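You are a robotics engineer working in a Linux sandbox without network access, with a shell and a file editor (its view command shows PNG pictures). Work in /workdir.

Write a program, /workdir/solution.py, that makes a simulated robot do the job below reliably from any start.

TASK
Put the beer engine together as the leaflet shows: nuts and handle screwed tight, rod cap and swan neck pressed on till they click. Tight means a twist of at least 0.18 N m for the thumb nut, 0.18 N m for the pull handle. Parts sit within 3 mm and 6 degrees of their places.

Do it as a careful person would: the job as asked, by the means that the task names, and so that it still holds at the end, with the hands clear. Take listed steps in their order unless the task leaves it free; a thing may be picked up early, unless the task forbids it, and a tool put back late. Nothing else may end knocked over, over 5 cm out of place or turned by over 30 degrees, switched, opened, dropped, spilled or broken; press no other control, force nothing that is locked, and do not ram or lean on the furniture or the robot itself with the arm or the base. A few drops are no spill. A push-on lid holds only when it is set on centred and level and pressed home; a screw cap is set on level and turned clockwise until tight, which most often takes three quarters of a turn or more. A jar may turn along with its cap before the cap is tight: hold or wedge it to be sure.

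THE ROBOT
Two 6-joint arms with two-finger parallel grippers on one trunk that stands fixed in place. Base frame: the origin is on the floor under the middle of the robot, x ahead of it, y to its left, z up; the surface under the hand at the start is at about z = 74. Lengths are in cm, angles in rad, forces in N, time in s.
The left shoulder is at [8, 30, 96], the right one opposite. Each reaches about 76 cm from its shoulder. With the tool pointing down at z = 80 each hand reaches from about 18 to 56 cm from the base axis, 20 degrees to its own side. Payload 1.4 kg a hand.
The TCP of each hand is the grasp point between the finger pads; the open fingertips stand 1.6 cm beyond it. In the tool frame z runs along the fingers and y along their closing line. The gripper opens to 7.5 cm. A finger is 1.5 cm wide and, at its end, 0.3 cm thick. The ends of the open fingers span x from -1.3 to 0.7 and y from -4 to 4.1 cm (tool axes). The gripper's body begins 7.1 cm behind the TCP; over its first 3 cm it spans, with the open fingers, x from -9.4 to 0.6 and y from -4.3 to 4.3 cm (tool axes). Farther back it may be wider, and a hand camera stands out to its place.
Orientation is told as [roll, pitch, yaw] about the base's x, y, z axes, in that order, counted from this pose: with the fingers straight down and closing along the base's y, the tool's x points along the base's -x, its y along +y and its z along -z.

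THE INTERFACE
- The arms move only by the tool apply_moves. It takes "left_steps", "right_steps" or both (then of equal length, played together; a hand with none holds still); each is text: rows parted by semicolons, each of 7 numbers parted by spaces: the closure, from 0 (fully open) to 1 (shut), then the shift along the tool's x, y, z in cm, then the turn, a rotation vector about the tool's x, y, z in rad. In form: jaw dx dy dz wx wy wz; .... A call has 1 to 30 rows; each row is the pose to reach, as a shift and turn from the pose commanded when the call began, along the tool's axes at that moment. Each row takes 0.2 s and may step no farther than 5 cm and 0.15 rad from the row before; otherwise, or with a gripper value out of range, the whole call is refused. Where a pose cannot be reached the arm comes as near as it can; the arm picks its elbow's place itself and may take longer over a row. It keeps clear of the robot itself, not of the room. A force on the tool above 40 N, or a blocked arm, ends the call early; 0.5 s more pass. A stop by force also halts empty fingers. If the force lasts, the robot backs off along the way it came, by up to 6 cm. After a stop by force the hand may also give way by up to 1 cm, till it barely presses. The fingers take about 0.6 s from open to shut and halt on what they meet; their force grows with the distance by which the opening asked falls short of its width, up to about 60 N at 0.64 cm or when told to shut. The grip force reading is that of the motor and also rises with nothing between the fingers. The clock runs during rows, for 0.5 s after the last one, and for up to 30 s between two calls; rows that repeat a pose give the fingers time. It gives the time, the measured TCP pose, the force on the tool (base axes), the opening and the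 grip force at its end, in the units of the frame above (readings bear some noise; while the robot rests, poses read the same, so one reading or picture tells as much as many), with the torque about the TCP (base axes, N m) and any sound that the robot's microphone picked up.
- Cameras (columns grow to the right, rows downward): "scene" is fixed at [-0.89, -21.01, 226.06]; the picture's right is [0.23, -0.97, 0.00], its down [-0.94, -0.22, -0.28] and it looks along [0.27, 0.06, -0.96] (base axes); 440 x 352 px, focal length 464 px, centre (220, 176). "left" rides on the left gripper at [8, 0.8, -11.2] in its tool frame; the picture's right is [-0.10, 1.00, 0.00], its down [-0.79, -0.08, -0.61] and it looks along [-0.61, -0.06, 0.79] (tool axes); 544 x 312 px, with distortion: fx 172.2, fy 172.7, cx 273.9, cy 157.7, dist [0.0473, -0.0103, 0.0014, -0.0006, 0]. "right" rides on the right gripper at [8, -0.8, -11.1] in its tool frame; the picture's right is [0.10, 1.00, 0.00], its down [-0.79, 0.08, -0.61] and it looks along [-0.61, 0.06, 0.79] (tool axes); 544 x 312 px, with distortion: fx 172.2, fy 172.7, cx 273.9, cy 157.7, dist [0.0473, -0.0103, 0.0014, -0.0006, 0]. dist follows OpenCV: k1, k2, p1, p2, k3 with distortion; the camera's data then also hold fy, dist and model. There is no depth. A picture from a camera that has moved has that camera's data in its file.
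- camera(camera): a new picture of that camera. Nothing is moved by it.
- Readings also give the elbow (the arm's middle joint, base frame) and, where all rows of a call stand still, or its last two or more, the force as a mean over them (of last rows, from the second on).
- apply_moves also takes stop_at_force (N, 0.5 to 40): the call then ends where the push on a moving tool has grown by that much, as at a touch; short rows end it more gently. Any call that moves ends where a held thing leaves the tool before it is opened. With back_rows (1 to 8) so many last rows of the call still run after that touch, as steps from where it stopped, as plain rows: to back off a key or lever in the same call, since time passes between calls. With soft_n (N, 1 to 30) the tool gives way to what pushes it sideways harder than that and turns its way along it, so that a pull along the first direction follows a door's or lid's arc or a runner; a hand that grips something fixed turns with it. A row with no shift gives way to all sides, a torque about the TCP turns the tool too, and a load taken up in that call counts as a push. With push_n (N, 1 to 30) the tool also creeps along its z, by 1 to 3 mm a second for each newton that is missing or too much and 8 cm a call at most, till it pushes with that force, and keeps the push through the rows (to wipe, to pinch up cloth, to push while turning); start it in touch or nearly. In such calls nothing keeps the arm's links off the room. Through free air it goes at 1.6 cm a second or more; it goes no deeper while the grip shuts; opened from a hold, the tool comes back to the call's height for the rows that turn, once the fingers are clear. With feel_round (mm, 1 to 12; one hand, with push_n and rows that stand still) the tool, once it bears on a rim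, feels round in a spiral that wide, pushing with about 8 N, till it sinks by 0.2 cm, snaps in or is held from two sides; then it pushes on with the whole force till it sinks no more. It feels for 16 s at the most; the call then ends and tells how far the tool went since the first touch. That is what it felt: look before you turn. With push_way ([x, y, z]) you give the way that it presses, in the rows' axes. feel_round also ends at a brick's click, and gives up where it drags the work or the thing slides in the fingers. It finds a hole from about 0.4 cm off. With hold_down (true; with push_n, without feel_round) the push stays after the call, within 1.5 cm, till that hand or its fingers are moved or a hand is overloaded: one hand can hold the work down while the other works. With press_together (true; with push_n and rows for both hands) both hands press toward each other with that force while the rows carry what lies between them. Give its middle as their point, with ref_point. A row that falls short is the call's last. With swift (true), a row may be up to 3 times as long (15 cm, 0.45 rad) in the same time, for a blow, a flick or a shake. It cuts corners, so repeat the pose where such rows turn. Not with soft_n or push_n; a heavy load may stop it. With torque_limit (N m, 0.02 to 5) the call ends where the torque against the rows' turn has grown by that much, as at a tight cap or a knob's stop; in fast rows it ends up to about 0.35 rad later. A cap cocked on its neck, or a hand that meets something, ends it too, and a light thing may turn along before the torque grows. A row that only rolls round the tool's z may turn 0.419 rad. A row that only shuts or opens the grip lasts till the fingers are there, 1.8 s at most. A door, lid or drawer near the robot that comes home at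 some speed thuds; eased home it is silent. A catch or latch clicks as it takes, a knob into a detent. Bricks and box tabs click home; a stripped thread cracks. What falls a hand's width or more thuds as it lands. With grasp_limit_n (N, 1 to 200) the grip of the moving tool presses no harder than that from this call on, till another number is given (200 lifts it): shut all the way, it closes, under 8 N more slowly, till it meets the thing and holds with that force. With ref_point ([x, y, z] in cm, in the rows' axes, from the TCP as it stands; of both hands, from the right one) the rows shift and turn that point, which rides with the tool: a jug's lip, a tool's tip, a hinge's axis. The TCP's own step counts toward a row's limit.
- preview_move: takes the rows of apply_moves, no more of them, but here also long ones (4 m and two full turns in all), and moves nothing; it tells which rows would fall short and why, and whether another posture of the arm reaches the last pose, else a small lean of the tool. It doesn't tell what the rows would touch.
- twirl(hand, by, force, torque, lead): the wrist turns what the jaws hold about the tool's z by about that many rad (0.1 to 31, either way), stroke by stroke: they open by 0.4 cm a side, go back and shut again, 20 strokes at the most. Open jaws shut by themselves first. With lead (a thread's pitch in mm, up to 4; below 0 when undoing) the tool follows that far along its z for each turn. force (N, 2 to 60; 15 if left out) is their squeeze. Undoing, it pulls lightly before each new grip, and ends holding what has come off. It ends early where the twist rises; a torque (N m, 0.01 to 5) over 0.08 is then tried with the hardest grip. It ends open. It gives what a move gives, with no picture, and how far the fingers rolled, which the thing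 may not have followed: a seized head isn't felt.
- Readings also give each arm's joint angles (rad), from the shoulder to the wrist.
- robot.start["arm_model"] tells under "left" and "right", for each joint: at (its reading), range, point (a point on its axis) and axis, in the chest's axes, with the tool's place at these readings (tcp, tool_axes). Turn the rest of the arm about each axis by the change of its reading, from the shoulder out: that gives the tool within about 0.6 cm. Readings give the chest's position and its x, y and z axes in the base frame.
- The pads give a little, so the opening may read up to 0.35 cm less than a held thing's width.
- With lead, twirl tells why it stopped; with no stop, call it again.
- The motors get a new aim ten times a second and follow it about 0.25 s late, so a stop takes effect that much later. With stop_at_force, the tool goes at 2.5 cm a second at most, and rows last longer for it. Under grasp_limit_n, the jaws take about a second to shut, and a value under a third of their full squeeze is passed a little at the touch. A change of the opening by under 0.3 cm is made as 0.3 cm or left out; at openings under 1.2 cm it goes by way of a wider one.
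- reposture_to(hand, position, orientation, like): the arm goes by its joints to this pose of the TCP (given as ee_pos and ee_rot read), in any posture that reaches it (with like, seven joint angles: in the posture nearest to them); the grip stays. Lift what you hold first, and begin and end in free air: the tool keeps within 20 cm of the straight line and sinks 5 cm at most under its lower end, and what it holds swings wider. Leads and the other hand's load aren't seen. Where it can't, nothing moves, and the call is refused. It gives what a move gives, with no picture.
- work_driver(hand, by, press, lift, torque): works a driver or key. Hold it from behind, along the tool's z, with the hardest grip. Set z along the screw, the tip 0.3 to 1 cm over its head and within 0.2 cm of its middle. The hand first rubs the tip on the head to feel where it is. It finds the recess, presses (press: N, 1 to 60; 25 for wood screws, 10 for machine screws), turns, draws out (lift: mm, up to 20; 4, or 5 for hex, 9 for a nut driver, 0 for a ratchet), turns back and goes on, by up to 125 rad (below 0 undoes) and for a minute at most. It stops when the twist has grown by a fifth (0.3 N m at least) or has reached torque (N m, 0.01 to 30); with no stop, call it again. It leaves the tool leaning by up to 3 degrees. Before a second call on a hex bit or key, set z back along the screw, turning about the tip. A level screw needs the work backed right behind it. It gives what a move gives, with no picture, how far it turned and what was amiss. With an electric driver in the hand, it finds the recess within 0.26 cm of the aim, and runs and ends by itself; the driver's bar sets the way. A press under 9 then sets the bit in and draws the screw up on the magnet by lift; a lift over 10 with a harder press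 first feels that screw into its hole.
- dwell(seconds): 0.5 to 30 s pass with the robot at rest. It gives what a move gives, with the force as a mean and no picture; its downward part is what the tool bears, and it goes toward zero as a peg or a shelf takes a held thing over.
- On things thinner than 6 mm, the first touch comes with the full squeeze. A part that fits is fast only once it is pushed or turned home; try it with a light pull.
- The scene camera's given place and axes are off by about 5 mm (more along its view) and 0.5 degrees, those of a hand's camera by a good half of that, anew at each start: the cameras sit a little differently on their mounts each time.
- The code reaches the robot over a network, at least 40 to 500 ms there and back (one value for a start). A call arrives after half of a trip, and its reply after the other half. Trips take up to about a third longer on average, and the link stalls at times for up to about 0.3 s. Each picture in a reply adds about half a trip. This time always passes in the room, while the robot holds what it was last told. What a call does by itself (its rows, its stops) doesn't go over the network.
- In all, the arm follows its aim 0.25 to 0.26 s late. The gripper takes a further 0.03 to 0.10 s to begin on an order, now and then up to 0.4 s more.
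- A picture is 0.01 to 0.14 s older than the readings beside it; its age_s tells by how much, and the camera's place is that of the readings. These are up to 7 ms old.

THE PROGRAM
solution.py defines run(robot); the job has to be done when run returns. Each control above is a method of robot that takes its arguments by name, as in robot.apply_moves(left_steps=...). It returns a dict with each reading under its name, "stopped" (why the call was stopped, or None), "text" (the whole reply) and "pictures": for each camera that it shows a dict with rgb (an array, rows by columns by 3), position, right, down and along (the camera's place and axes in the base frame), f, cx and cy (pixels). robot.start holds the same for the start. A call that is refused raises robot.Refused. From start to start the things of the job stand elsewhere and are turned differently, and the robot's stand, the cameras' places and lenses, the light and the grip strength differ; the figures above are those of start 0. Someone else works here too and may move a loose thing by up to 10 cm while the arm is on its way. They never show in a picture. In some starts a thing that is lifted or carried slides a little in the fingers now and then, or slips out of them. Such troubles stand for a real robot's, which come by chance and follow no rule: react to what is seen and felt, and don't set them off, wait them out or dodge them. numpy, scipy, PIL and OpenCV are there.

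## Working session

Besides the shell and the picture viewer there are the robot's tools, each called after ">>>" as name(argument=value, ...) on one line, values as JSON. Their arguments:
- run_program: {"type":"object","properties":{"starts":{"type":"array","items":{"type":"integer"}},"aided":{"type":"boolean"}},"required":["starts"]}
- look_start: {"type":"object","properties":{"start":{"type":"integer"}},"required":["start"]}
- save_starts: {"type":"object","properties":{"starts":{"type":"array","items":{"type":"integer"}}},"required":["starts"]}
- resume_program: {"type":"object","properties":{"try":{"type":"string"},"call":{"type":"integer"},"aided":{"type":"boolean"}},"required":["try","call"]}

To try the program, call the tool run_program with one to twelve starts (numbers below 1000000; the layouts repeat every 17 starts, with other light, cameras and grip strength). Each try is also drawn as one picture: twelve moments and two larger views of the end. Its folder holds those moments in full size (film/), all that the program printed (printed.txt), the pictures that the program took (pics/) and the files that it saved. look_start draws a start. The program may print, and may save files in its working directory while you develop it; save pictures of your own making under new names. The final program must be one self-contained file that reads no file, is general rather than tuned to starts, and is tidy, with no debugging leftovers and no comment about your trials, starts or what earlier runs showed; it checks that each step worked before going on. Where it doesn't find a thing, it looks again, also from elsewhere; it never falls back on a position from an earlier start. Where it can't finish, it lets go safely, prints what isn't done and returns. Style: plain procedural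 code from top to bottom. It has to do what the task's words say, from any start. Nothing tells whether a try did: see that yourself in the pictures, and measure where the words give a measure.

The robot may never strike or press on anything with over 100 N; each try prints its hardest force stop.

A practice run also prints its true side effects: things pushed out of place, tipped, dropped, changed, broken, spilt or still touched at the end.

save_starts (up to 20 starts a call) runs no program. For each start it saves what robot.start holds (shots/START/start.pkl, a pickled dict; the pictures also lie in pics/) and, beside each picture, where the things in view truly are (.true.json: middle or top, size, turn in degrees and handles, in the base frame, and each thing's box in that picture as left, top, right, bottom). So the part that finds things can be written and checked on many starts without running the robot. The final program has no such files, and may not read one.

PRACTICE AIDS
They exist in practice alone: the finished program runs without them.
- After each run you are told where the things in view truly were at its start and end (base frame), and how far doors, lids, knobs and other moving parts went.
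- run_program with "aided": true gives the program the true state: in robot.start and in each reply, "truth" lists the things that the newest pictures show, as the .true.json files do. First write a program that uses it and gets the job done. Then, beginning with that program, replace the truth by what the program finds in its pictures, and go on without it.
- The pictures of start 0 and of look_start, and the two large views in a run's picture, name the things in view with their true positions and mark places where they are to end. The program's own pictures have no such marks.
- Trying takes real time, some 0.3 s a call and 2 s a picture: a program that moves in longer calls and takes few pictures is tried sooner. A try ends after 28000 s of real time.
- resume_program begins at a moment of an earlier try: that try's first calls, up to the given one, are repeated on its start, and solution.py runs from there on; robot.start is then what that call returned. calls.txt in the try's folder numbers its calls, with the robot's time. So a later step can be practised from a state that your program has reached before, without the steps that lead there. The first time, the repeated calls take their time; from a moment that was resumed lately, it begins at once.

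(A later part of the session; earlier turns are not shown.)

```bash
cd /workdir && cat src/40_models.py src/72_find.py
```

```text
# ---------------------------------------------------------------- the things of the job

WHITE, RED, BLUE, GREEN, BRASS, BLACK, STEEL, GLASS, WOOD, MAROON, GREY, MOTLEY = range(12)
SIDEWAYS = spin(EX, 90 * DEG)
ROUND = spin(EZ, np.arange(72) * 5 * DEG)
POST, STUD, OUTLET, TRAY = 8.55, 4.33, -4.57, -11.35


def loop(corners):
    return [line(a, b) for a, b in zip(corners, corners[1:] + corners[:1])]


def base_shape():
    post = shift(POST)
    solids = (box(-17.45, 12.48, -5.91, 5.91, 0, 2.07, MAROON) + disc(2.25, 2.07, 3.52, STEEL, bore=0.6)
              + box(-2.51, 2.51, -2.27, 2.27, 2.07, 2.93, BRASS, post)
              + box(-2.15, 2.15, -1.87, 1.87, 2.93, 13.4, BLACK, post)
              + box(-19.77, -17.45, -1.09, 1.09, 0, 0.2, BRASS) + box(12.48, 14.8, -1.09, 1.09, 0, 0.2, BRASS))
    marks = loop([(0, -5.96, 0.29), (6.5, -5.96, 0.29), (6.5, -5.96, 1.57), (0, -5.96, 1.57)])
    for side in (-1, 1):
        solids += disc(0.3, 2.07, 12.65, STEEL, shift(y=side * STUD))
        solids += box(-1.98, 1.98, side * 1.29, side * 1.98, 13.4, 15.91, BRASS, post)
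        marks += [circle(0.49, shift(POST, side * y, 14.74) @ SIDEWAYS) for y in (1.29, 1.98)]
        for end in (-1, 1):
            corner = shift(TRAY + end * 5.15, side * 2.91)
            solids += box(0, end * 0.3, side * 0.3, -side * 1.37, 2.07, 2.69, BRASS, corner)
            solids += box(0, -end * 1.37, 0, side * 0.3, 2.07, 2.69, BRASS, corner)
    return shape(solids, marks)


def head_shape():
    solids = (box(-2.79, 2.79, -5.5, 5.5, 0.4, 1.5, BLACK) + box(-3.7, -2.79, -1.08, 1.08, 0.4, 1.5, BLACK)
              + disc(2.25, 0, 0.4, BLACK, rims=(1, 0)) + disc(1.19, 0.42, 2.58, BRASS, shift(OUTLET), bore=0.6))
    holes = [circle(0.76, shift(z=1.5))] + [circle(0.36, shift(0, side * STUD, 1.5)) for side in (-1, 1)]
    return shape(solids, holes)


def rocker_shape():
    solids = (box(-2.15, 2.15, -1.2, 1.2, 0, 2.35, STEEL) + box(-9.75, -2.15, -0.98, 0.98, 0, 0.88, STEEL)
              + box(-0.73, 0.73, -0.73, 0.73, 2.35, 3.49, STEEL) + disc(0.27, 3.49, 5.13, STEEL))
    holes = [circle(0.46, shift(0, side * 1.2, 1.33) @ SIDEWAYS) for side in (-1, 1)]
    return shape(solids, holes + [circle(0.39, shift(-POST, 0, 0.88))])


def neck_shape():
    bow = [(3.24 * np.cos(a) - 3.24, 0, 12.81 + 3.26 * np.sin(a)) for a in np.linspace(0, np.pi, 7)]
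    return shape(disc(0.86, 1.57, 3.44, STEEL) + pipe([(0, 0, 3.44)] + bow + [(-6.47, 0, 10.25)], 0.4, STEEL)
                 + disc(0.74, 8.64, 10.25, WHITE, shift(-6.47)) + disc(0.5, 0, 1.58, STEEL))


def clip_shape():
    rims = [circle(r, shift(0, y, 4.45) @ SIDEWAYS, 1.14) for r, y in ((3.46, -2.85), (3.46, -3.19), (3.2, -3.22))]
    square = loop([(-0.81, -0.81, 1.13), (0.81, -0.81, 1.13), (0.81, 0.81, 1.13), (-0.81, 0.81, 1.13)])
    oval = [s for z, r in ((3.75, 3.2), (4.45, 3.43), (5.15, 3.2))
            for y0, y1, colour in ((2.85, 3.1, BRASS), (3.1, 3.19, GREEN))
            for s in disc(r, y0, y1, colour, shift(z=z) @ SIDEWAYS)]
    return shape(disc(1.5, 0, 1.13, BRASS) + box(-1, 1, -3.19, -1.1, 0, 1.13, BRASS), rims + square, oval)


def handle_shape():
    grip = [(1.13, 4.0), (1.09, 6.2), (1.46, 9.8), (1.82, 13.5), (1.41, 16.5)]
    knob = [(0.6, 17.45), (0.88, 18.15), (0.7, 18.7), (0.3, 19.0)]
    return shape(disc(1.48, 0, 2.05, BRASS, top=1.65) + disc(1.65, 2.05, 2.68, BRASS, top=1.18, rims=(0, 1))
                 + disc(1.18, 2.68, 4.0, BRASS, top=1.34, rims=(0, 1)) + lathe(grip, BLACK)
                 + disc(1.43, 16.5, 16.9, BRASS) + lathe(knob, BRASS))


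def board_shape():
    rails = [s for x in (-8.2, -5) for s in box(x - 0.3, x + 0.3, -3.4, 3.4, 2, 2.78, WOOD)]
    return shape(box(-11, 11, -6, 6, 0, 2, WOOD) + rails + box(0, 3, 0.7, 1.5, 2, 2.37, WOOD))


def tipped(*angles):
    """The directions that point up in a round part that is tipped by these degrees."""
    return [np.array([np.sin(a * DEG), 0, np.cos(a * DEG)]) for a in angles]


def on_axis(*heights):
    return [(0, 0, z) for z in heights]


def resting(body, ups):
    """The poses in which a shape touches the ground with each of these directions pointing up."""
    rests = pose(axes=[upright_to(up).T for up in ups])
    rests[:, 2, 3] = -carry(rests, outline(body, 1e3 * EY)[0])[..., 2].min(1)
    return rests


def model(body, sites, ups, spins=ROUND, squeeze=40, weight=0, rolls=()):
    """A kind of part.

    Sites are the places to grip it: closing line, width, worth and points. Ups are the directions
    that may point up when it lies on the table. Spins are the turns that leave it looking the same.
    Rolls are the widths of the grips in which it may turn about its own z.
    """
    sides = outline(body, 1e3 * EY)[0]
    return SimpleNamespace(shape=body, sites=sites, rests=resting(body, ups), spins=spins, squeeze=squeeze, weight=weight,
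                           rolls=rolls, grips={}, middle=(sides.min(0) + sides.max(0)) / 2, span=np.ptp(sides, axis=0))


KINDS = {
    "sealing ring": model(
        shape(disc(2.9, 0, 0.5, RED, bore=2.37)),
        [(EY, 0.53, 1, [(0, y, z) for y in (-2.635, 2.635) for z in (0.55, 0.7, 0.85)])], tipped(0), squeeze=15),
    "inlet poppet": model(
        shape(disc(0.57, 0, 1.17, WHITE) + disc(1.4, 1.17, 1.52, WHITE) + disc(0.64, 1.52, 2.65, WHITE)),
        [(EY, 1.28, 1, on_axis(2.3, 2.55, 2.8)), (EY, 2.8, 0.4, on_axis(1.3, 1.6, 2)), (EY, 1.12, 0.8, on_axis(0, 0.4))],
        tipped(0, 54, 90, 124, 180), squeeze=25),
    "pump cylinder": model(
        shape(disc(2.72, 0, 7.5, GLASS, bore=2.33)),
        [(EY, 5.44, 1, on_axis(1, 2.5, 4, 5, 6, 6.8))], tipped(0, 90), squeeze=25),
    "piston": model(
        shape(disc(2.25, 0, 1.77, WHITE) + disc(2.25, 1.77, 2.15, BLACK) + disc(2.25, 2.15, 2.5, WHITE)
              + disc(0.48, 2.5, 9.69, STEEL) + disc(0.33, 9.69, 12, STEEL)),
        [(EY, 0.96, 1, on_axis(4.5, 6, 7.5, 8.5)), (EY, 0.66, 0.7, on_axis(11.2))], tipped(0, 101, 90), squeeze=55),
    "cylinder head": model(
        head_shape(),
        [(EX, 5.58, 1, [(0, y, z) for y in (-4.2, -3.2, -2.4, 2.4, 3.2, 4.2) for z in (0.5, 0.9, 1.3)]),
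         (EZ, 1.1, 0.6, [(x, y, 0.95) for x in (-2, 0, 2) for y in (-4.5, -3.3, 3.3, 4.5)])],
        [EZ, unit(np.array([-0.15, 0, -1])), -EX, EY, -EY], ROUND[:1], 55),
    "thumb nut": model(
        shape(disc(0.78, 0, 0.47, BRASS) + disc(1.3, 0.47, 1.58, BRASS, bore=0.28)),
        [(EY, 2.6, 1, on_axis(0.3, 0.7, 1.0, 1.3, 1.6))], tipped(0, 90, 180)),
    "gland bush": model(
        shape(disc(0.7, 0, 0.98, BLUE, bore=0.52) + disc(1.2, 0.98, 2.19, BLUE, bore=0.52)),
        [(EY, 2.4, 1, on_axis(0.8, 1.2, 1.6, 2.0))], tipped(0, 90, 180)),
    "rocker arm": model(
        rocker_shape(),
        [(EX, 1.46, 0.8, on_axis(3.0, 3.5, 3.8)), (EX, 4.3, 1, on_axis(1.6, 2.0, 2.4)),
         (EY, 2.4, 1, on_axis(1.2, 1.8)), (EY, 1.96, 0.7, [(-3.8, 0, z) for z in (0.4, 1.0)]),
         (EZ, 0.88, 0.6, [(-3.8, y, 0.44) for y in (-0.3, 0.3)])],
        [EZ, EY, -EY], ROUND[:1], 55),
    "rod cap": model(
        shape(disc(0.92, 0, 1.45, RED) + disc(0.92, 1.45, 1.8, RED, top=0.36, rims=(0, 0))),
        [(EY, 1.84, 1, on_axis(0.4, 0.8, 1.1, 1.4))], tipped(0, 90, 160), squeeze=55),
    "pivot pin": model(
        shape(disc(0.39, 0, 4.35, STEEL) + disc(0.83, 4.35, 6.16, BRASS)),
        [(EY, 1.64, 1, on_axis(5.0, 5.4, 5.8)), (EY, 0.78, 0.4, on_axis(2.6))], tipped(90, 84, 180)),
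    "drip catcher": model(
        shape(box(-5, 5, -2.8, 2.8, 0, 1.95, STEEL)),
        [(EY, 5.6, 1, [(x, 0, z) for x in (-3.5, -2, 0, 2, 3.5) for z in (1.3, 1.9)]),
         (EZ, 1.95, 0.6, [(x, y, 0.97) for x in (-3, 0, 3) for y in (-2, 2)])],
        [EZ, EY, -EY], ROUND[::36], 55),
    "swan neck": model(
        neck_shape(),  # Best gripped so that both cameras see which way the spout points.
        [(ROUND[a // 5, :3, 0], 0.82, worth * {0: 1, 15: 0.6, 30: 0.5, 165: 0.7}.get(a, 0.15), on_axis(z))
         for a in range(0, 180, 15) for z, worth in ((6, 0.6), (8.5, 1), (11, 0.5))],
        [EY, -EY], ROUND[:1], 55, rolls=(0.82,)),
    "pump clip": model(
        clip_shape(),
        [(EY, 0.34, 1, [(x, -3.02, z) for x, z in ((0, 6.9), (-1.6, 6.3), (1.6, 6.3), (-2.2, 4.7), (2.2, 4.7))]),
         (EX, 6.86, 0.25, [(0, -1.7, z) for z in (2.9, 3.4, 3.9, 4.4)]), (EX, 3.0, 0.5, on_axis(0.6, 1.2))],
        [EZ, EY, unit(np.array([0, -0.85, -0.5]))], ROUND[:1], rolls=(3.0, 6.86)),
    "pull handle": model(
        handle_shape(), [(EY, 3.64, 1, on_axis(13.4)), (EY, 2.88, 0.6, on_axis(16.7)), (EY, 3.3, 0.6, on_axis(1.4))],
        tipped(0, 89), squeeze=55, weight=3.8),
}
FIRM = ("cylinder head", "thumb nut", "gland bush", "rocker arm", "rod cap", "pivot pin")
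BASE = base_shape()
PEG_BOARD = board_shape()
PARTS_BLOCK = shape(box(-10, 10, -7.5, 7.5, 0, 2, WOOD))
SHEET = spin(EX, -27 * DEG)
# Other things: what shows of each, and the room that it takes. The leaflet is told by its foot against the table.
BYSTANDERS = [("leaflet", shape([], loop(list(carry(SHEET, [(-21, 0, 0), (21, 0, 0), (21, 0, 29.7), (-21, 0, 29.7)]))),
                                box(-21, 21, 0.1, 0.6, 0.8, 6, WHITE, SHEET) + box(-21, 21, -3, -0.8, 0.1, 0.3, GREY)),
               shape([], unseen=box(-21.5, 21.5, -0.4, 1, -1, 30, MOTLEY, SHEET) + box(-18, 18, 4, 19, 0, 7, MOTLEY))),
              ("tin", shape(disc(3.6, 0, 10.2, RED)), shape(disc(3.9, 0, 10.5, MOTLEY)))]
# What each holder holds: the part, its pose on the holder, and how deep it is sunk in it.
HOLDERS = [("parts block", PARTS_BLOCK, [("swan neck", shift(6.15, 4, 0.25), 1.8)]),
           ("peg board", PEG_BOARD, [("sealing ring", shift(-6.5, 0, 2.78), 0), ("pull handle", shift(7.5, 2, 2.15), 1.4),
                                     ("pivot pin", shift(1.55, 1.85, 2.85) @ SIDEWAYS, 0)])]
LOOSE_PARTS = ("cylinder head", "drip catcher", "pump clip", "piston", "thumb nut", "thumb nut", "gland bush", "rod cap",
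               "inlet poppet", "rocker arm", "pump cylinder")


# ---------------------------------------------------------------- finding things

# How each colour looks against the table, as means and spreads of: log red over green, log blue over
# green, log brightness, and how busy the picture is. Grey is the table itself.
TINTS = np.array([
    [0.03, -0.01, 0.36, 0.6, 0.02, 0.02, 0.24, 0.3],
    [0.90, -0.22, -0.45, 0.8, 0.18, 0.12, 0.35, 0.25],
    [-0.40, 0.50, -0.38, 0.8, 0.15, 0.15, 0.35, 0.25],
    [-0.02, -0.23, -0.40, 0.8, 0.13, 0.1, 0.42, 0.2],
    [0.28, -0.65, -0.60, 0.7, 0.08, 0.2, 0.35, 0.3],
    [0.06, -0.01, -1.10, 0.4, 0.06, 0.06, 0.3, 0.35],
    [0.05, -0.02, -0.28, 0.75, 0.05, 0.04, 0.3, 0.18],
    [-0.04, 0.0, -0.08, 0.25, 0.018, 0.015, 0.2, 0.25],
    [0.21, -0.31, 0.08, 0.4, 0.03, 0.04, 0.25, 0.35],
    [0.51, -0.13, -0.68, 0.4, 0.1, 0.05, 0.2, 0.35],
    [0.0, 0.0, 0.0, 0.1, 0.013, 0.015, 0.15, 0.2],
    [0.1, -0.1, 0.0, 0.4, 0.2, 0.2, 0.6, 0.4]], "f4")
TABLE_GRID = np.array([(x, y, TABLE) for x in np.arange(19, 98, 1.0) for y in np.arange(-74, 74, 1.0)])
DIRECTIONS = unit(np.array([p for p in np.ndindex(6, 6, 6) if {0, 5} & set(p)]) - 2.5)


def read_colours(views, *without):
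    """Notes in each view how far it sees, and for each pixel the chance that something unknown of each colour is there."""
    middle = TABLE_GRID[np.all(np.abs(TABLE_GRID[:, :2] - (52, 0)) < (26, 54), 1)]
    for view in views:
        pixels = np.stack(np.meshgrid(*(np.arange(1.5, n + 2, 4) for n in view.size)), -1)
        rays = cv2.undistortPoints(((pixels - view.centre) / view.focal).reshape(-1, 1, 2), np.eye(3), view.dist)[:, 0]
        known = gather([(cover(view, *without), np.eye(4)), world.table])
        rays = carry(view.T, unit(np.column_stack([rays, np.ones(len(rays))])))
        hits = np.hstack([first_hits(known, view.T[:3, 3], some, 0.2) for some in np.array_split(rays, 20)])
        view.depth = hits.min(0).reshape(pixels.shape[:2]) + 0.4
        behind = np.where(np.isinf(view.depth), MOTLEY, known.colour[hits.argmin(0)].reshape(view.depth.shape))
        behind = behind.repeat(4, 0).repeat(4, 1)[:view.size[1], :view.size[0], None]
        u, v, weight = pixels_of(view, middle + 0.3 * EZ)
        tone = np.log(smoothed(view.rgb))
        tone -= np.median(tone[v, u][weight > 0] if weight.any() else tone[0], 0)
        looks = np.dstack([tone[..., ::2] - tone[..., 1:2], tone.mean(2), cv2.GaussianBlur(length(view.slant), (0, 0), 1.5)])
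        odds = np.dstack([(1 + np.sum(((looks - row[:4]) / row[4:]) ** 2, 2) / 8) ** -6 / row[4:].prod() for row in TINTS])
        explained = (behind == np.arange(len(TINTS))) | (behind == MOTLEY) | (behind != GREY) & (np.arange(len(TINTS)) == STEEL)
        view.odds = (odds / odds.sum(2, keepdims=True) * (255 - 191 * explained.astype("f4")) + 0.5).astype("u1")


def table_top(low, high):
    return shape([], unseen=box(low[0], high[0], low[1], high[1], -2, 0, GREY)), shift(z=TABLE)


def find_table(views):
    """The table's top, as a shape and its pose."""
    grey = sum(likeness(views, TABLE_GRID[:, None] + 0.3 * EZ, [colour]) for colour in (GREY, GLASS))
    grey = cv2.morphologyEx((grey > 0.25).reshape(-1, 148).astype("u1"), cv2.MORPH_OPEN, np.ones((5, 5)))
    low, high = np.percentile(TABLE_GRID[grey.ravel() > 0], [0.5, 99.5], 0)
    return table_top(low - 4, high + 4)


def pixels_of(view, points):
    """The columns and rows of points in a view, and how well it shows them."""
    pixels, far = project(view, points), length(points - view.T[:3, 3])
    u, v = np.moveaxis(np.clip(pixels + 0.5, 0, view.size - 1).astype(int), -1, 0)
    return u, v, inside(view, pixels) * (view.depth[v // 4, u // 4] > far) * view.focal[0] / far


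def likeness(views, points, colours):
    """For each set of points, from 0 to 1, how well the views show the given colours there."""
    votes, seen = 0, 3.0 * len(colours)
    for view in views:
        u, v, weight = pixels_of(view, points)
        votes, seen = votes + np.sum(weight * view.odds[v, u, colours], -1), seen + weight.sum(-1)
    return votes / seen / 255


def sketch(body):
    """Points that fill a shape, their colours, and for each direction some of the edges that show from there."""
    chance, bulk = np.random.default_rng(0), body.size.prod(1) ** 0.7
    solids = chance.choice(len(bulk), 400, p=bulk / bulk.sum())
    points = carry(body.T[solids], chance.uniform(-1, 1, (400, 1, 3)) * body.size[solids, None])[:, 0]
    apart, aspects = distances(body, points), []
    within = np.flatnonzero(apart.min(0) < 0)[:32]
    for eye in 80 * DIRECTIONS:
        places, tangents, real = outline(body, eye)
        shown = np.flatnonzero(real & (first_hits(body, eye, places, -0.02).min(0) > 0.9996))
        aspects.append(np.vstack([(places + along * tangents)[shown[np.arange(48) * len(shown) // 48]] for along in (0, 0.1)]))
    return SimpleNamespace(points=points[within], colours=body.colour[apart.argmin(0)[within]], aspects=np.float32(aspects))


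def appeal(views, drawn, poses, blur):
    """For each pose of a sketch, how its colours stand out from the ground round it, and how well its edges fit."""
    poses = poses.astype("f4")
    spots = carry(poses, drawn.points.astype("f4"))
    outward = (spots - spots.mean(1, keepdims=True))[:, :16] * np.float32([1, 1, 0])
    ground = spots[:, :16] + 0.3 * outward + unit(outward) * (1.2 + 0.6 * length(outward).mean(1))[:, None, None]
    ground[..., 2] = spots[..., 2].min(1, keepdims=True) + 0.2
    shown = np.array([pixels_of(view, spots[:, :4])[2].mean(1) for view in views])
    shown *= shown >= np.sort(shown, 0)[-7:][0]
    sums = np.zeros((2, len(poses)))
    for view, weights in zip(views, shown):
        i = np.flatnonzero(weights)
        sums[0, i] += weights[i] * (likeness([view], spots[i], drawn.colours) - 0.7 * likeness([view], ground[i], drawn.colours[:16]))
        if blur and len(i):
            facing = np.argmax(carry(inverse(poses[i]), [view.T[:3, 3]])[:, 0] @ DIRECTIONS.T, 1)
            points = carry(poses[i], drawn.aspects[facing])
            pixels, further = np.split(project(view, points), 2, 1)
            fitting = agreement(view, pixels, unit(further - pixels)[..., ::-1] * np.float32([1, -1]), blur)
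            sums[1, i] += weights[i] * np.mean(fitting * (pixels_of(view, points[:, :48])[2] > 0), 1)
    return np.maximum(sums / (shown.sum(0) + 3), 0)


def peaks(scores, marks, apart, count):
    """The indices of the best scores, of which each has its marks apart from those of all better ones."""
    chosen, left = [], np.argsort(-scores)[:3000]
    while len(chosen) < count and len(left):
        chosen.append(left[0])
        left = left[length(marks[left] - marks[left[0]]).max(1) > apart]
    return chosen


def guesses(views, thing, grid=TABLE_GRID):
    """The poses of a thing, at rest on the table or on a slab, that suit the views best."""
    drawn, around, chance = sketch(thing.shape), gather(scenery(thing)), np.random.default_rng(0)
    slabs = subset(around, around.size[:, :2].min(1) > 5)
    rests = thing.kind.rests if thing.kind else np.eye(4)[None]
    rests = pose(-carry(rests, drawn.points).mean(1) * (1, 1, 0)) @ rests
    size = drawn.points.std(0).max()
    probes = [(0, 0, 0), (0, 0, 3), (0 if thing.kind and len(thing.kind.spins) > 2 else 3, 0, 0)]
    places, yaws, resting = grid, chance.uniform(0, 7, len(grid)), np.maximum(chance.integers(-2, len(rests), len(grid)), 0)
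    for blur, count, reach, swing in ((0, 150, 0.5, 9), (2.5, 150, 0.4, 0.9), (2, 100, 0.4, 0.5), (1.5, 50, 0.25, 0.25),
                                      (1, 20, 0.12, 0.1), (0.7, 6, 0, 0)):
        poses = pose(places + np.outer(gaps(slabs, places[:, None] + EZ, 0) < 0, 2.03 * EZ)) @ spin(EZ, yaws) @ rests[resting]
        colour, edges = appeal(views, drawn, poses, blur)
        buried = gaps(around, carry(poses, drawn.points[:10]).reshape(-1, 1, 3), 0, 0.1).reshape(-1, 10) < 0.05
        merit = (colour + 0.02) ** 0.6 * (edges + 0.03) * np.where(resting, 0.8, 1) * (0.5 - buried.mean(1))
        best = peaks(merit, carry(poses, probes) if blur else places[:, None], 0.9 + 0.15 * size, count)
        parents = np.resize(best, 1500 + 20 * count)
        new = np.arange(len(parents)) >= len(best)
        places = places[parents] + chance.normal(0, reach * (0.7 + 0.2 * size), (len(new), 3)) * np.outer(new, (1, 1, 0))
        yaws = yaws[parents] + new * chance.normal(0, swing / max(size, 1), len(new))
        resting = np.where(new & (chance.random(len(new)) < (0.1 if blur else 0.6)), chance.integers(len(rests), size=len(new)),
                           resting[parents])
    return poses[best]


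def examine(views, thing, poses, play=(0.3, 0.3, 0.1, 0, 0, 0.08)):
    """Fits a thing near each of the poses, best first. The merit tells how well edges and colours bear a fit out."""
    drawn, fits = sketch(thing.shape), []
    for T in poses:
        points = carry(T, drawn.points)
        near = sorted(views, key=lambda view: -pixels_of(view, points)[2].mean())[:6]
        found = fit([(view, cover(view, thing)) for view in near], thing.shape, T, pose(points.mean(0)), play, 3)
        found.colour = appeal(near, drawn, found.T[None], 0)[0, 0]
        found.merit = found.score * min(4 * found.colour + 0.1, 1.3) ** 0.3
        fits.append(found)
    return sorted(fits, key=lambda found: -found.merit)
```

```bash
cd /workdir && cat src/78_survey.py; ls runs/055_start72/ck | head -80
```

```text
# ---------------------------------------------------------------- surveying the table

def new_thing(name, body, T, sunk=0):
    """A thing on the table. A part comes free by its lift, and may lean by about so many radians."""
    return SimpleNamespace(name=name, shape=body, T=T, kind=KINDS.get(name), placed=False, sure=True, failures=[], doubts=0,
                           merit=0, lift=(sunk + 2.5) * EZ, lean=0.025 if sunk else 0.008)


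@contextmanager
def keeping_above(near, far):
    """Keeps all moves above what may stand unseen on the table, up to these heights on its near and its far part."""
    room = shape([], unseen=box(15, 100, -90, 90, -1, near, GLASS) + box(66, 100, -90, 90, -1, far, GLASS))
    world.things.insert(0, new_thing("unseen things", room, shift(z=TABLE)))
    try:
        yield
    finally:
        world.things.pop(0)


def picture_from(arm, tools):
    """A list with a picture from the first of the tool poses that the arm finds a way to, or an empty one."""
    for tool in tools:
        rows = route(arm, tool, OPEN, 2)
        if rows is not None:
            follow(arm, rows, OPEN)
            return [look(arm)]
    return []


def table_views(arm):
    """Pictures that together show all of the arm's half of the table from near by."""
    cells = np.array([(x, SIDE[arm.side] * y, TABLE) for x in range(21, 80, 5) for y in range(0, 68, 5)])
    foci = cells[world.chance.permutation(len(cells))[:12]]
    tools, eyes = (np.concatenate(column) for column in zip(*(
        viewpoints(arm, focus, (27, 31, 36, 44), (45, 60, 74, 88), obstacles(arm=arm)) for focus in foci)))
    shown = in_picture(arm, tools, cells) * (30 / length(eyes[:, None] - cells)) ** 3
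    views, covered = [], np.zeros(len(cells))
    for _ in range(7):
        gain = (1 - np.exp(-shown)) @ np.exp(-1.5 * covered) * (1 - 0.002 * pace(tools, now(arm)))
        views += picture_from(arm, tools[np.argsort(-gain)[:24:6]])
        covered += shown[pace(tools, now(arm)).argmin()]
        shown[length(eyes - (now(arm) @ arm.mount)[:3, 3]) < 7] = 0
    return views


def close_views(part):
    """Pictures of a part from near by and from several sides."""
    focus = centre_of(part)[:3, 3]
    arm, views = world.arms[int(focus[1] < 0)], []
    park(other(arm))
    tools, eyes = viewpoints(arm, focus, (16, 20, 25, 32, 42), (20, 35, 50, 65), obstacles(arm=arm))
    hiding, around = opaque(scenery(part)), focus + (2 + part.kind.span.max() / 2) * DIRECTIONS
    worth = np.array([0.1 + (first_hits(hiding, eye, focus[None], 0.4).min() > 0.95) for eye in eyes])
    worth *= in_picture(arm, tools, around).mean(1) ** 4 / length(eyes - focus) ** 2
    for _ in range(3):
        views += picture_from(arm, tools[np.argsort(-worth)[:24:6]])
        worth *= length(unit(eyes - focus) - unit((now(arm) @ arm.mount)[:3, 3] - focus))
    return views


def survey(pictures_of):
    """Takes pictures with each arm in turn, keeping above anything that may stand on the table."""
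    with keeping_above(22, 27):
        views = [view for arm in world.arms if park(other(arm)) for view in pictures_of(arm)]
        park(world.arms[-1])
    return views


def learn_from(views):
    """Calibrates the arms by views, and puts each view where it was truly taken from."""
    for view in views * 2:
        sight_engine(view)
        calibrate()
    for view in views:
        arm = view.arm
        view.tool = tool_at(arm, joints(arm.side, view.read) + arm.offsets)
        view.T, view.hands[0] = view.tool @ arm.mount, (view.hands[0][0], view.tool)
        locate(view, CAMERA_PLAY)


def find_large(views, name, body):
    """The best fit of a large thing that stands on the table."""
    thing = new_thing(name, body, None)
    return examine(views, thing, guesses(views, thing)[:4], (0.7, 0.7, 0, 0, 0, 0.04))[0]


def rank(views, part, poses):
    """Puts a part at the best fit near the poses, and notes whether another way of lying fits nearly as well."""
    fits = examine(views, part, poses)
    for found in fits:
        found.merit *= 1 if found.T[2, :3] @ part.kind.rests[0, 2, :3] > 0.95 else 0.8
    best = max(fits, key=lambda found: found.merit)
    axes = slice(2 if len(part.kind.spins) > 1 else 0, 3)
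    rivals = [found.merit for found in fits if np.abs(found.T - best.T)[:3, axes].max() > 0.4]
    part.T, part.merit, part.sure = best.T, best.merit, best.merit > 1.25 * max(rivals + [0.18])
    return fits


def look_closer(part, fits):
    """Checks the places of the fits from near by, till one of them clearly shows the part."""
    middles, best = carry(np.array([found.T for found in fits]), [part.kind.middle]), (0, part.T)
    height = part.kind.span.max() + 1 if len(fits) > 1 else 0
    for i in peaks(np.array([found.merit for found in fits]), middles, 5, 3):
        part.T = fits[i].T
        with keeping_above(height, height):
            views = close_views(part)
        read_colours(views, part)
        grid = TABLE_GRID[length((TABLE_GRID - middles[i])[:, :2]) < 5]
        if views and len(grid):
            rank(views, part, [part.T, *guesses(views, part, np.repeat(grid, 8, 0))])
            best = max(best, (part.merit, part.T), key=lambda entry: entry[0])
        if best[0] > 0.24:
            break
    (part.merit, part.T), part.sure = best, best[0] > 0.15


def find_moved(views, part):
    """Finds anew the other loose parts that no longer show where they were."""
    for thing in world.things:
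        if thing.merit and not thing.placed and thing is not part and examine(views, thing, [thing.T])[0].score < 0.55 * thing.merit:
            last = thing.T
            read_colours(views, thing)
            rank(views, thing, [last, *guesses(views, thing)])
            thing.T = thing.T if thing.sure else last


def find_things(views):
    """Finds the table, what stands on it, and the parts."""
    read_colours(views)
    world.table = find_table(views)
    read_colours(views)
    for name, body, held in HOLDERS:
        found = find_large(views, name, merge([(body, np.eye(4))] + [(KINDS[part].shape, at) for part, at, _ in held]))
        if found.score < 0.2:
            raise Trouble(f"the {name} is not in sight")
        world.things.append(new_thing(name, body, found.T))
        world.things += [new_thing(part, KINDS[part].shape, found.T @ at, sunk) for part, at, sunk in held]
    for name, shown, room in BYSTANDERS:
        found = find_large(views, name, shown)
        if found.score > 0.2:
            world.things.append(new_thing(name, room, found.T))
    loose = []
    for name in LOOSE_PARTS:
        if len(loose) in (0, 4, 9):
            read_colours(views)
        part = new_thing(name, KINDS[name].shape, None)
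        loose.append((part, rank(views, part, guesses(views, part))))
        world.things.append(part)
    for part, fits in loose:
        if not part.sure:
            look_closer(part, fits)


def get_bearings():
    """Finds the engine, calibrates the arms by it, and finds all the other things."""
    world.engine, world.things, world.table = shift(z=-TABLE), [], table_top((17, -76), (100, 76))
    world.errors, world.doubt, world.sightings = np.zeros(36), np.eye(36), {}
    for arm in world.arms:
        glide(arm, shift(z=max(102 - arm.read[2, 3], 0)) @ now(arm), 3)
    views = survey(table_views)
    for arm in world.arms:
        find_mount(arm, [view for view in views if view.arm is arm])
    read_colours(views)
    world.engine = world.guess = find_large(views, "engine", BASE).T
    views += survey(lambda arm: engine_views(arm, 4, (24, 30, 37, 45, 53), (30, 42, 55, 68)))
    learn_from(views)
    if min(sum(seer is arm for seer, _, _ in world.sightings.values()) for arm in world.arms) < 4:
        raise Trouble("the engine is not in sight")
    find_things(views)
    for arm in world.arms:
        park(other(arm))
        learn_from(engine_views(arm, 3, (22, 30, 40, 50), (10, 20)))
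0052_survey.pkl
0065_before_0.pkl
0068_v_sight_sealing_ring.pkl
0071_v_sight_sealing_ring.pkl
0073_v_sight_sealing_ring.pkl
0078_v_load_sealing_ring.pkl
0081_v_load_sealing_ring.pkl
0083_brought_0.pkl
0083_v_measure_sealing_ring.pkl
0086_v_measure_sealing_ring.pkl
0089_v_measure_sealing_ring.pkl
0093_v_measure_sealing_ring.pkl
0098_v_check_sealing_ring.pkl
0100_before_1.pkl
0100_v_check_sealing_ring.pkl
0102_v_sight_inlet_poppet.pkl
0104_v_sight_inlet_poppet.pkl
0106_v_sight_inlet_poppet.pkl
0111_v_load_inlet_poppet.pkl
0114_v_load_inlet_poppet.pkl
0116_brought_1.pkl
0116_v_measure_inlet_poppet.pkl
0119_v_measure_inlet_poppet.pkl
0122_v_measure_inlet_poppet.pkl
0127_v_measure_inlet_poppet.pkl
0134_v_measure_inlet_poppet.pkl
0139_before_2.pkl
0139_v_check_inlet_poppet.pkl
0141_v_sight_pump_cylinder.pkl
0144_v_sight_pump_cylinder.pkl
0146_v_sight_pump_cylinder.pkl
0151_v_load_pump_cylinder.pkl
0155_v_load_pump_cylinder.pkl
0157_brought_2.pkl
0157_v_measure_pump_cylinder.pkl
0160_v_measure_pump_cylinder.pkl
0163_v_measure_pump_cylinder.pkl
0166_v_measure_pump_cylinder.pkl
0172_v_measure_pump_cylinder.pkl
0179_v_measure_pump_cylinder.pkl
0184_before_3.pkl
0184_v_check_pump_cylinder.pkl
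0186_v_sight_piston.pkl
0188_v_sight_piston.pkl
0190_v_sight_piston.pkl
0195_v_load_piston.pkl
0198_v_load_piston.pkl
0200_brought_3.pkl
0200_v_measure_piston.pkl
0203_v_measure_piston.pkl
0206_v_measure_piston.pkl
0209_v_measure_piston.pkl
0216_v_measure_piston.pkl
0229_v_measure_piston.pkl
0234_before_4.pkl
0234_v_check_piston.pkl
0237_v_sight_cylinder_head.pkl
0239_v_sight_cylinder_head.pkl
0241_v_sight_cylinder_head.pkl
0246_v_load_cylinder_head.pkl
0249_v_load_cylinder_head.pkl
0251_brought_4.pkl
0251_v_measure_cylinder_head.pkl
0254_v_measure_cylinder_head.pkl
0257_v_measure_cylinder_head.pkl
0261_v_measure_cylinder_head.pkl
0267_v_measure_cylinder_head.pkl
0271_v_measure_cylinder_head.pkl
0280_v_measure_cylinder_head.pkl
0285_before_5.pkl
0285_v_check_cylinder_head.pkl
0287_v_sight_thumb_nut.pkl
0289_v_sight_thumb_nut.pkl
0291_v_sight_thumb_nut.pkl
0296_v_load_thumb_nut.pkl
0299_v_load_thumb_nut.pkl
0301_brought_5.pkl
0301_v_measure_thumb_nut.pkl
0304_v_measure_thumb_nut.pkl
0307_v_measure_thumb_nut.pkl
```

```bash
cd /workdir && cat src/80_handle.py; ls runs/055_start72/ck | awk '$0>"0370" && $0<"0465"'; cat dev/hooks.py | head -150
```

```text
# ---------------------------------------------------------------- taking and carrying parts

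CAMERA_PLAY = np.array([0.12, 0.12, 0.12, 0.004, 0.004, 0.004])
SLID_PLAY = np.array([0.45, 0.08, 0.45, 0.03, 0.15, 0.03])
SEATED_PLAY = np.array([0.08, 0.08, 0.08, 0.006, 0.006, 0.015])


def centre_of(part):
    return pose(carry(part.T, [part.kind.middle])[0])


def sight(view, part, play, least):
    """Finds a resting part near where it is thought to be. A small miss is mostly the arm's own."""
    found = fit([(view, cover(view, part))], part.shape, part.T, centre_of(part), play, 5, True)
    if found.count > 20 and found.score < least * 0.6 ** part.doubts:
        part.doubts += 1
        raise Trouble(f"the {part.name} is not where it was")
    back = pose((carry(part.T, [part.kind.middle]) - carry(found.T, [part.kind.middle]))[0] * (0.7, 0.7, 1))
    part.T, view.T, view.arm.stand = back @ found.T, back @ view.T, back @ view.arm.stand
    return found


def close_in(arm, part, T, step):
    """Glides the open hand toward a part. It has to meet nothing, though a touch is borne the more grips have failed."""
    glide(arm, T, step)
    if length(arm.force * (0.6, 0.6, 1)) > 7 + 3 * len(part.failures):
        raise Trouble(f"the hand met something on its way to the {part.name}")


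def take(part, move):
    """Looks at a part, grips it as planned and lifts it."""
    arm, wide = move.arm, min(move.width + 1.4, OPEN)
    arm.stand, relative = arm.base, inverse(part.T) @ move.take
    before = pose(move.approach) @ move.take
    above = pose([(*(back * move.approach[:2]), up) for up in (7, 5, 3, 0) for back in (0, 0.6, 1.2)]) @ before
    travel(arm, above[np.argmax(ease(arm, above, wide, obstacles(), 1.5) > 0.5)], wide)
    found = sight(look(arm), part, (0.7, 0.7, 0.3, part.lean, part.lean, 0.1), 0.18)
    before = pose(move.approach) @ part.T @ relative
    travel(arm, before)
    settle(arm, before, 0.2, 1)
    found = sight(look(arm), part, np.hstack([found.play, 0.06 * np.eye(6, 3)]), 0.15)
    arm.way_back = move.approach
    close = pose(0.2 * move.approach) @ part.T @ relative
    close_in(arm, part, close, 0.9)
    learn_lag(arm, close, 0.7)
    sight(look(arm), part, np.hstack([found.play, 0.04 * np.eye(6, 3)]), 0.05)
    goal = part.T @ relative
    close_in(arm, part, goal, 0.3)
    settle(arm, goal, 0.15, 1)
    for squeeze in (6, part.kind.squeeze):
        set_jaws(arm, 0, grasp_limit_n=squeeze)
    if not -0.45 < arm.width - move.width < 0.25:
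        raise Trouble(f"the hand shut to {arm.width} cm on the {part.name}")
    arm.load, part.in_hand, part.move, move.held = part, inverse(move.G), move, arm.width
    arm.way_back = part.lift
    glide(arm, pose(part.lift) @ goal, 1.2)
    arm.way_back, part.lift, part.lean, part.doubts = None, 2.5 * EZ, 0.008, 0


def holds(arm):
    return arm.load is not None and arm.width > min(0.5 * arm.load.move.held, 0.4)


def grip_play(part):
    """How a held part may sit off its place in the hand; a small one is hardly turned by its weight."""
    lever = length(carry(part.in_hand, part.shape.edges[:, :3])[:, ::2]).max()
    roll = np.r_[0, 0, 0, 0.05 * (part.move.width in part.kind.rolls) * part.in_hand[:3, 2]]
    return np.linalg.cholesky(np.diag([0.15, 0.04, 0.15, 0.012, 0.005 * (lever + 1), 0.012]) ** 2 + np.outer(roll, roll))


def find_in_hand(part, views, give, expected, rivals=()):
    """Fits the held part to views. It is taken to have slid, to a rival pose or another, only where that suits them clearly better."""
    sights, tool = [(view, cover(view, part)) for view in views], views[0].tool
    fits = [fit(sights, part.shape, T, tool, give * grip_play(part), 4, True) for T in (tool @ part.in_hand, *rivals)]
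    found = max(fits, key=lambda found: found.score + 0.08 * (found is fits[0]))
    for margin in (0.13, 0.04, 0.04) * int(found.score < expected):
        slid = fit(sights, part.shape, found.T, tool, np.hstack([np.diag(SLID_PLAY), grip_play(part)]), 8, True)
        if slid.score < found.score + margin / len(views):
            break
        found = slid
    part.T, part.in_hand, part.score = found.T, inverse(tool) @ found.T, found.score
    return found


def held_grips(part):
    """The grip on a held part as it was measured and on the way to the planned one, and how much each counts."""
    return between(inverse(part.in_hand), part.move.G, np.linspace(0, 1, 4)), np.full(4, part.move.width), 0.2 ** np.arange(4)


def check_grip(arm):
    if not holds(arm):
        raise Trouble(f"the {arm.load.name} slipped out of the hand")


def check_load(arm):
    """Finds how the part truly sits in the hand: as it was gripped, as it was last seen or, if it is long, lower down."""
    check_grip(arm)
    part, view = arm.load, look(arm)
    last, part.in_hand = part.in_hand, inverse(part.move.G)
    lower = pose(np.outer(np.arange(1.3, 0.2 * part.kind.span[2], 1.2), -EZ)) @ view.tool @ part.in_hand
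    find_in_hand(part, [view], 1, 0.25, [view.tool @ last, *lower])


def check_room(arm, tool):
    """The body of the hand has to keep clear at the pose, however the part has come to sit in it."""
    body = arm.balls[:, 2] < -3
    if gaps(obstacles(), carry(tool[None], jaw_balls(arm, arm.width)[body]), arm.balls[body, 3])[0] < -0.25:
        arm.load.sure = False
        raise Trouble(f"the {arm.load.name} has turned in the hand")


def locate(view, play, *without):
    """Corrects where a view was taken from by the engine in it, without play as a new sighting; tells whether it could."""
    camera = sight_engine(view) if play is None else None
    hiding, body = landmark(view, *without)
    for doubt in [2.5 * CAMERA_PLAY] if play is None else [play, 2.5 * play]:
        if camera is None:
            found = fit([(view, hiding)], body, world.engine, pose(view.tool[:3, 3]), doubt, 4)
            camera = world.engine @ inverse(found.T) @ view.T if found.score > 0.27 and found.count > 50 else None
    if camera is not None:
        view.T, view.tool = camera, camera @ inverse(view.arm.mount)
        view.hands[0] = view.hands[0][0], view.tool
    return camera is not None


def seat_sights(views, part):
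    """The views that can be located by the engine, or else all of them, each with the solids that may hide a part in it."""
    return [(view, cover(view, part)) for view in [view for view in views if locate(view, CAMERA_PLAY, part)] or views]


def find_hand(arm, play, *without):
    """Corrects where a hand is by the engine in a new picture of its camera."""
    view = look(arm)
    locate(view, play, *without)
    arm.stand = view.tool @ inverse(now(arm)) @ arm.stand


def measure(arm, support=None, afresh=False, bearing=False):
    """Finds both hands, the held part and what it is to sit on, all against the engine, in two new pictures.

    A hand that bears on something bends away from its readings, so its calibration stays as it is.
    """
    check_grip(arm)
    part, views = arm.load, [look(arm), look(other(arm))]
    locate(views[0], None if afresh else CAMERA_PLAY * (1, 1, 2.5 if bearing else 1, 1, 1, 1) * (1 + arm.bearing / 20))
    if afresh:
        locate(views[1], None)
    views[1].hands[1] = views[0].hands[0]
    find_in_hand(part, views, 1.4 if afresh or bearing else 0.7, 1 if afresh else 0.8 * part.score)
    frame = pose(part.T[:3, 3])

    def play(slot, T, doubt):
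        out = np.zeros((6, 28))
        out[:, 6 * slot:6 * slot + 6] = untwist(inverse(frame) @ moved(frame, T, 1e-3 * doubt.T)).T / 1e-3
        return out

    cameras = [play(slot, view.tool, 0.5 * np.diag(CAMERA_PLAY)) for slot, view in enumerate(views)]
    bodies = [(part, cameras[0] + play(2, views[0].tool, 0.6 * grip_play(part)))]
    if support:
        bodies.append((support, play(3, centre_of(support), np.diag(SEATED_PLAY))))
    pairs, columns = [], iter(np.eye(28)[24:])
    for view, camera in zip(views, cameras):
        pairs.append((view, *landmark(view, support), world.engine, -camera))
        for thing, own in bodies:
            shown = view, cover(view, thing), thing.shape, thing.T
            pairs.append((*shown, own - camera + np.outer(ray_play(*shown, frame), next(columns))))
    found = refine(pairs, frame, np.zeros(28), (2.5, 1.6, 1.4))
    for view, camera in zip(views, cameras):
        view.tool = moved(view.tool, frame, camera @ found.x)
        view.T = view.tool @ view.arm.mount
        if not bearing:
            view.arm.stand = view.tool @ inverse(now(view.arm)) @ view.arm.stand
    for thing, own in bodies:
        thing.T = moved(thing.T, frame, own @ found.x)
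    part.in_hand, side = inverse(views[0].tool) @ part.T, len(bodies) + 2
    part.sure = found.scores[side] > 0.13 or found.counts[side] < 25
    found.views = views
    return found


def put_down(part, move):
    """Sets the held part on the table and lets go."""
    arm, goal = move.arm, move.place @ inverse(part.in_hand)
    check_room(arm, goal)
    travel(arm, shift(z=2) @ goal)
    glide(arm, shift(z=0.5) @ goal)
    settle(arm, shift(z=0.5) @ goal, 0.12, 1)
    glide(arm, shift(z=-0.1) @ goal, 0.3)
    let_go(arm, move, 1.2)
    part.T = move.place


def lay_aside(part, move):
    """Puts the held part on the table, wherever the present grip allows: as it rests by itself, or as nearly so as can be."""
    check_load(move.arm)
    G, widths = inverse(part.in_hand)[None], np.array([move.width])
    for scatter in (0, 0.1, 0.2, 0.4, 0.6, 1, 2):
        ups = np.repeat(part.kind.rests[:, 2, :3], 3 if scatter else 1, 0)
        places, steady = table_places(part, resting(part.shape, ups + world.chance.normal(0, scatter, ups.shape)))
        score, tools, backs = stands(move.arm, part, shift(z=min(2 * scatter, 0.8)) @ places, G, widths, 2.5 * EZ, 1.2, 3)
        if score.max() > 0:
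            best = np.argmax(score * steady * world.chance.uniform(0.8, 1, score.shape)), 0
            move.place, move.back = tools[best] @ part.in_hand, backs[best]
            return put_down(part, move)
    raise Trouble(f"the {part.name} cannot be put down")


def let_go(arm, move, wider):
    arm.load, arm.way_back = None, move.back
    set_jaws(arm, min(move.width + wider, OPEN))
    back_off(arm)


def back_off(arm):
    """Draws the hand away from what its fingers are round."""
    way, arm.way_back = arm.way_back, None
    if way is not None:
        glide(arm, pose(way) @ now(arm), 1.0)


def free_hand(arm):
    """Draws a hand back from its work, and opens it first unless it holds its part."""
    if arm.load:
        set_jaws(arm, 0)
    if not holds(arm):
        arm.load = None
        if arm.way_back is not None:
            set_jaws(arm, min(arm.width + 0.8, OPEN))
    back_off(arm)
    resync(arm)
0370_before_6.pkl
0370_v_check_thumb_nut.pkl
0372_v_sight_thumb_nut.pkl
0374_v_sight_thumb_nut.pkl
0376_v_sight_thumb_nut.pkl
0381_v_load_thumb_nut.pkl
0383_trouble.pkl
0415_resurvey.pkl
0422_v_close_thumb_nut.pkl
0425_v_sight_thumb_nut.pkl
0428_v_sight_thumb_nut.pkl
0430_v_sight_thumb_nut.pkl
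0435_v_load_thumb_nut.pkl
0438_v_load_thumb_nut.pkl
0440_brought_6.pkl
0440_v_measure_thumb_nut.pkl
0443_v_measure_thumb_nut.pkl
0446_v_measure_thumb_nut.pkl
0454_v_measure_thumb_nut.pkl
0459_v_measure_thumb_nut.pkl
0463_v_check_thumb_nut.pkl


# ================================================================ DEV LAYER
import os, pickle, time, traceback, copy, glob
np.set_printoptions(precision=2, suppress=True, linewidth=200)
DEV = SimpleNamespace(n=0, t=0, log=None, truth={}, t0=time.time(), snaps=0, quiet=False)
BOSS=[(57.4,-13),(52.5,16),(51.6,17.2),(63,8),(58.5,3),(62,-3),(57.5,8),(56.5,-2),(60,7),(62.5,-2),(57.5,3),(57,-13),(56,1),(57,7),(62.5,9),(62.5,-12),(62.5,-13)]

def note(*a):
    if DEV.log is None: DEV.log = open('log.txt', 'a')
    print(f'[{DEV.n} {DEV.t:.0f}s {time.time()-DEV.t0:.0f}r]', *a, file=DEV.log, flush=True)

def six(T):
    v = untwist(T); return f'{v[:3]} {np.degrees(v[3:]).round(1)}'

def eng(T):
    L = inverse(world.engine) @ T
    return f'{L[:3,3]} z{np.degrees(L[:2,2]).round(1)} yaw{np.degrees(heading(L)):.1f}'

def keep_truth(r):
    tr = r.get('truth') if isinstance(r, dict) else None
    if tr:
        tr = tr['things'] if isinstance(tr, dict) else tr
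        DEV.last = tr
        for name in {t['name'] for t in tr}:
            new = [t for t in tr if t['name'] == name]
            old = DEV.truth.get(name, [])
            if name == 'thumb nut' and len(new) == 1 and old:
                old = sorted(old, key=lambda t: -length(np.array(t['centre']) - new[0]['centre']))
                if len(old) == 2 or length(np.array(old[0]['centre']) - new[0]['centre']) > 1: new = new + old[:1]
            DEV.truth[name] = new

def truth_of(part):
    c = centre_of(part)[:3, 3]
    ts = [t for t in getattr(DEV, 'last', []) if t['name'] == part.name]
    if not ts: return ''
    t = min(ts, key=lambda t: length(t['centre'] - c))
    return f"est-true {c - t['centre']} true tilt {t['tilt']} yaw {t['yaw']} (est {np.degrees(heading(part.T)):.0f}) z {t['foot_top_z']}"

_call = call
def call(name, **a):
    r = _call(name, **a)
    DEV.n += 1; DEV.t = r.get('t', DEV.t); keep_truth(r)
    if name != 'camera':
        side = 'left' if 'left_steps' in a or a.get('hand') == 'left' else 'right'; arm = world.arms[side == 'right']
        opts = {k: v for k, v in a.items() if not k.endswith('_steps')}
        rows = a.get(side + '_steps', '').count(';') + 1
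        extra = [l for l in r['text'].split('\n') if l.strip() and not l.startswith(('t:', 'left_', 'right_', 'chest')) and 'joints allow' not in l]
        if not DEV.quiet or r['stopped']:
            note('  .', side[0], rows, opts or '', 'at', (inverse(world.engine) @ now(arm))[:3, 3] if hasattr(world, 'engine') else '', 'F', arm.force.round().astype(int), 'w', arm.width, *(['grip', r[side + '_finger_force']] * (rows == 1 and 'grasp_limit_n' in a and a['grasp_limit_n'] < 100 and DEV.n < 200)), r['stopped'] or '', ' '.join(extra)[:260])
    return r

_prepare = prepare
def prepare(picture):
    v = _prepare(picture); v.picture = picture; return v

def crop(view, focus, half, drawn=(), n=360):
    eye = view.T[:3, 3]; d = unit(focus - eye); r = unit(np.cross(d, EZ)); dn = np.cross(d, r); D = length(focus - eye)
    g = np.linspace(-half, half, n); P = focus + g[None, :, None] * r + g[:, None, None] * dn
    uv = project(view, P).astype('f4')
    im = cv2.remap(view.picture['rgb'][:, :, ::-1], uv[..., 0], uv[..., 1], cv2.INTER_LANCZOS4)
    im = np.ascontiguousarray((255 * (im / 255.) ** .7).astype('u1'))
    for k, (body, T, cov) in enumerate(drawn):
        _, pts, _, _ = seen_edges(view, body, T, cov)
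        for p in pts:
            w = (p - eye) * D / ((p - eye) @ d); u, v = (np.array([w @ r, w @ dn]) / half + 1) / 2 * (n - 1)
            if 0 <= u < n - 1 and 0 <= v < n - 1: im[int(v):int(v)+2, int(u):int(u)+2] = [(0, 255, 0), (0, 255, 255), (255, 0, 255), (255, 255, 0)][k % 4]
    return im

def snap(tag, views, focus, half, things=()):
    os.makedirs('snaps', exist_ok=True)
    ims = [crop(v, focus, half, [(BASE, world.engine, cover(v, BASE)) if t is BASE else (t.shape, t.T, cover(v, t)) for t in things if t is not None]) for v in views]
    im = np.ascontiguousarray(np.hstack(ims)); cv2.putText(im, f'{DEV.n} {tag}', (3, 13), 0, .45, (0, 255, 0), 1)
    DEV.snaps += 1
    cv2.imwrite(f'snaps/{DEV.n:04d}_{DEV.snaps%10}_{tag.replace(" ", "_")}.jpg', im, [1, 92])

def freeze(obj):
    class P(pickle.Pickler):
        def persistent_id(self, o):
            return ids.get(id(o))
    ids = {id(world.robot): ('robot',), id(BASE): ('BASE',), id(PEG_BOARD): ('PEG_BOARD',), id(PARTS_BLOCK): ('PARTS_BLOCK',)}
    for name, k in KINDS.items(): ids[id(k)] = ('kind', name); ids[id(k.shape)] = ('shape', name)
    def gather_views(o):
        if isinstance(o, (list, tuple)): [gather_views(x) for x in o]
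        elif isinstance(o, dict): [gather_views(x) for x in o.values()]
        elif hasattr(o, 'slant'):
            for f in ('gx', 'gy', 'slant'): ids[id(getattr(o, f))] = ('none',)
    gather_views(obj); gather_views(list(vars(world).values()))
    import io; b = io.BytesIO(); P(b).dump(obj); return b.getvalue()

def thaw(path, robot=None):
    class U(pickle.Unpickler):
        def persistent_load(self, k):
            return {'robot': lambda: robot, 'none': lambda: None, 'kind': lambda: KINDS[k[1]], 'shape': lambda: KINDS[k[1]].shape}.get(k[0], lambda: globals()[k[0]])()
    d = U(open(path, 'rb')).load()
    vars(world).clear(); vars(world).update(d['world']); DEV.n = d['n']; DEV.truth = d.get('truth', {}); DEV.last = d.get('last', [])
    def mend(o):
        if isinstance(o, (list, tuple)): [mend(x) for x in o]
        elif isinstance(o, dict): [mend(x) for x in o.values()]
        elif hasattr(o, 'slant') and o.slant is None:
            v = _prepare(o.picture)
            for f in ('rgb', 'gx', 'gy', 'slant'): setattr(o, f, getattr(v, f))
    vars(world).setdefault('chance', np.random.default_rng(0)); vars(world).setdefault('clicked', False); vars(world).setdefault('table', table_top((17, -76), (100, 76)))
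    for t in world.things:
        if getattr(t, 'kind', None): t.shape = t.kind.shape
    for a in world.arms:
        for k, v in dict(synced=9, bent=0, bearing=0, way_back=None).items(): vars(a).setdefault(k, v)
        a.balls = hand_balls(a.told)
    for t in world.things:
        for k, v in dict(failures=[], doubts=0, sure=True, score=.3, lift=(getattr(t, 'sunk', 0) + 2.5) * EZ, lean=.025 if getattr(t, 'sunk', 0) else .008).items(): vars(t).setdefault(k, v)
        if hasattr(t, 'move'): vars(t.move).setdefault('aside', np.zeros(3)); vars(t.move).setdefault('in_hand', t.in_hand)
    mend(d); return d

def keep(tag, **extra):
    os.makedirs('ck', exist_ok=True)
    open(f'ck/{DEV.n:04d}_{tag.replace(" ", "_")}.pkl', 'wb').write(freeze(dict(world=vars(world), n=DEV.n, truth=DEV.truth, last=getattr(DEV, 'last', []), **extra)))

def true_T(t):
    n=t['name']; c=np.array(t['centre'],float); R=spin(EZ,t['yaw']*DEG)
    if n not in KINDS: return pose((c[0],c[1],74))@R
    k=KINDS[n]
    if n=='pivot pin': R=R@SIDEWAYS
    elif t['tilt']>20: R=R@spin(EY,-t['tilt']*DEG)
    return pose(c)@R@pose(-k.middle)

def things_of(truth):
    out=[]
    for t in truth:
        k=KINDS.get(t['name'])
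        out.append(new_thing(t['name'],k.shape if k else {'peg board':PEG_BOARD,'parts block':PARTS_BLOCK}.get(t['name']) or shape([],unseen=box(-t['size'][0]/2,t['size'][0]/2,-t['size'][1]/2,t['size'][1]/2,0,t['size'][2],GLASS)),true_T(t)))
        sunk={'swan neck':1.8,'pull handle':1.4}.get(t['name'],0)
        if sunk: out[-1].lift=(sunk+2.5)*EZ; out[-1].lean=.025
    return out

def wrap_fn(name, after):
    if name not in globals(): return
    f = globals()[name]
    def g(*a, **k):
        r = f(*a, **k); after(r, *a, **k); return r
    globals()[name] = g

def _sight(r, view, part, *a, **k):
    note('sight', part.name, f'score {r.score:.2f}', r.counts, 'x', r.x.round(1), 'stand', (view.arm.stand @ inverse(view.arm.base))[:3, 3], truth_of(part))
    snap('sight ' + part.name, [view], centre_of(part)[:3, 3], max(2.5, .7 * part.kind.span.max()), [part])
    keep('v sight ' + part.name, views=[view], part=part)
wrap_fn('sight', _sight)
wrap_fn('sight_engine', lambda r, view: note('engine seen', view.arm.side, None if r is None else six(inverse(view.T) @ r)))

def _load(r, part, views, *a):
    view = views[0]
```

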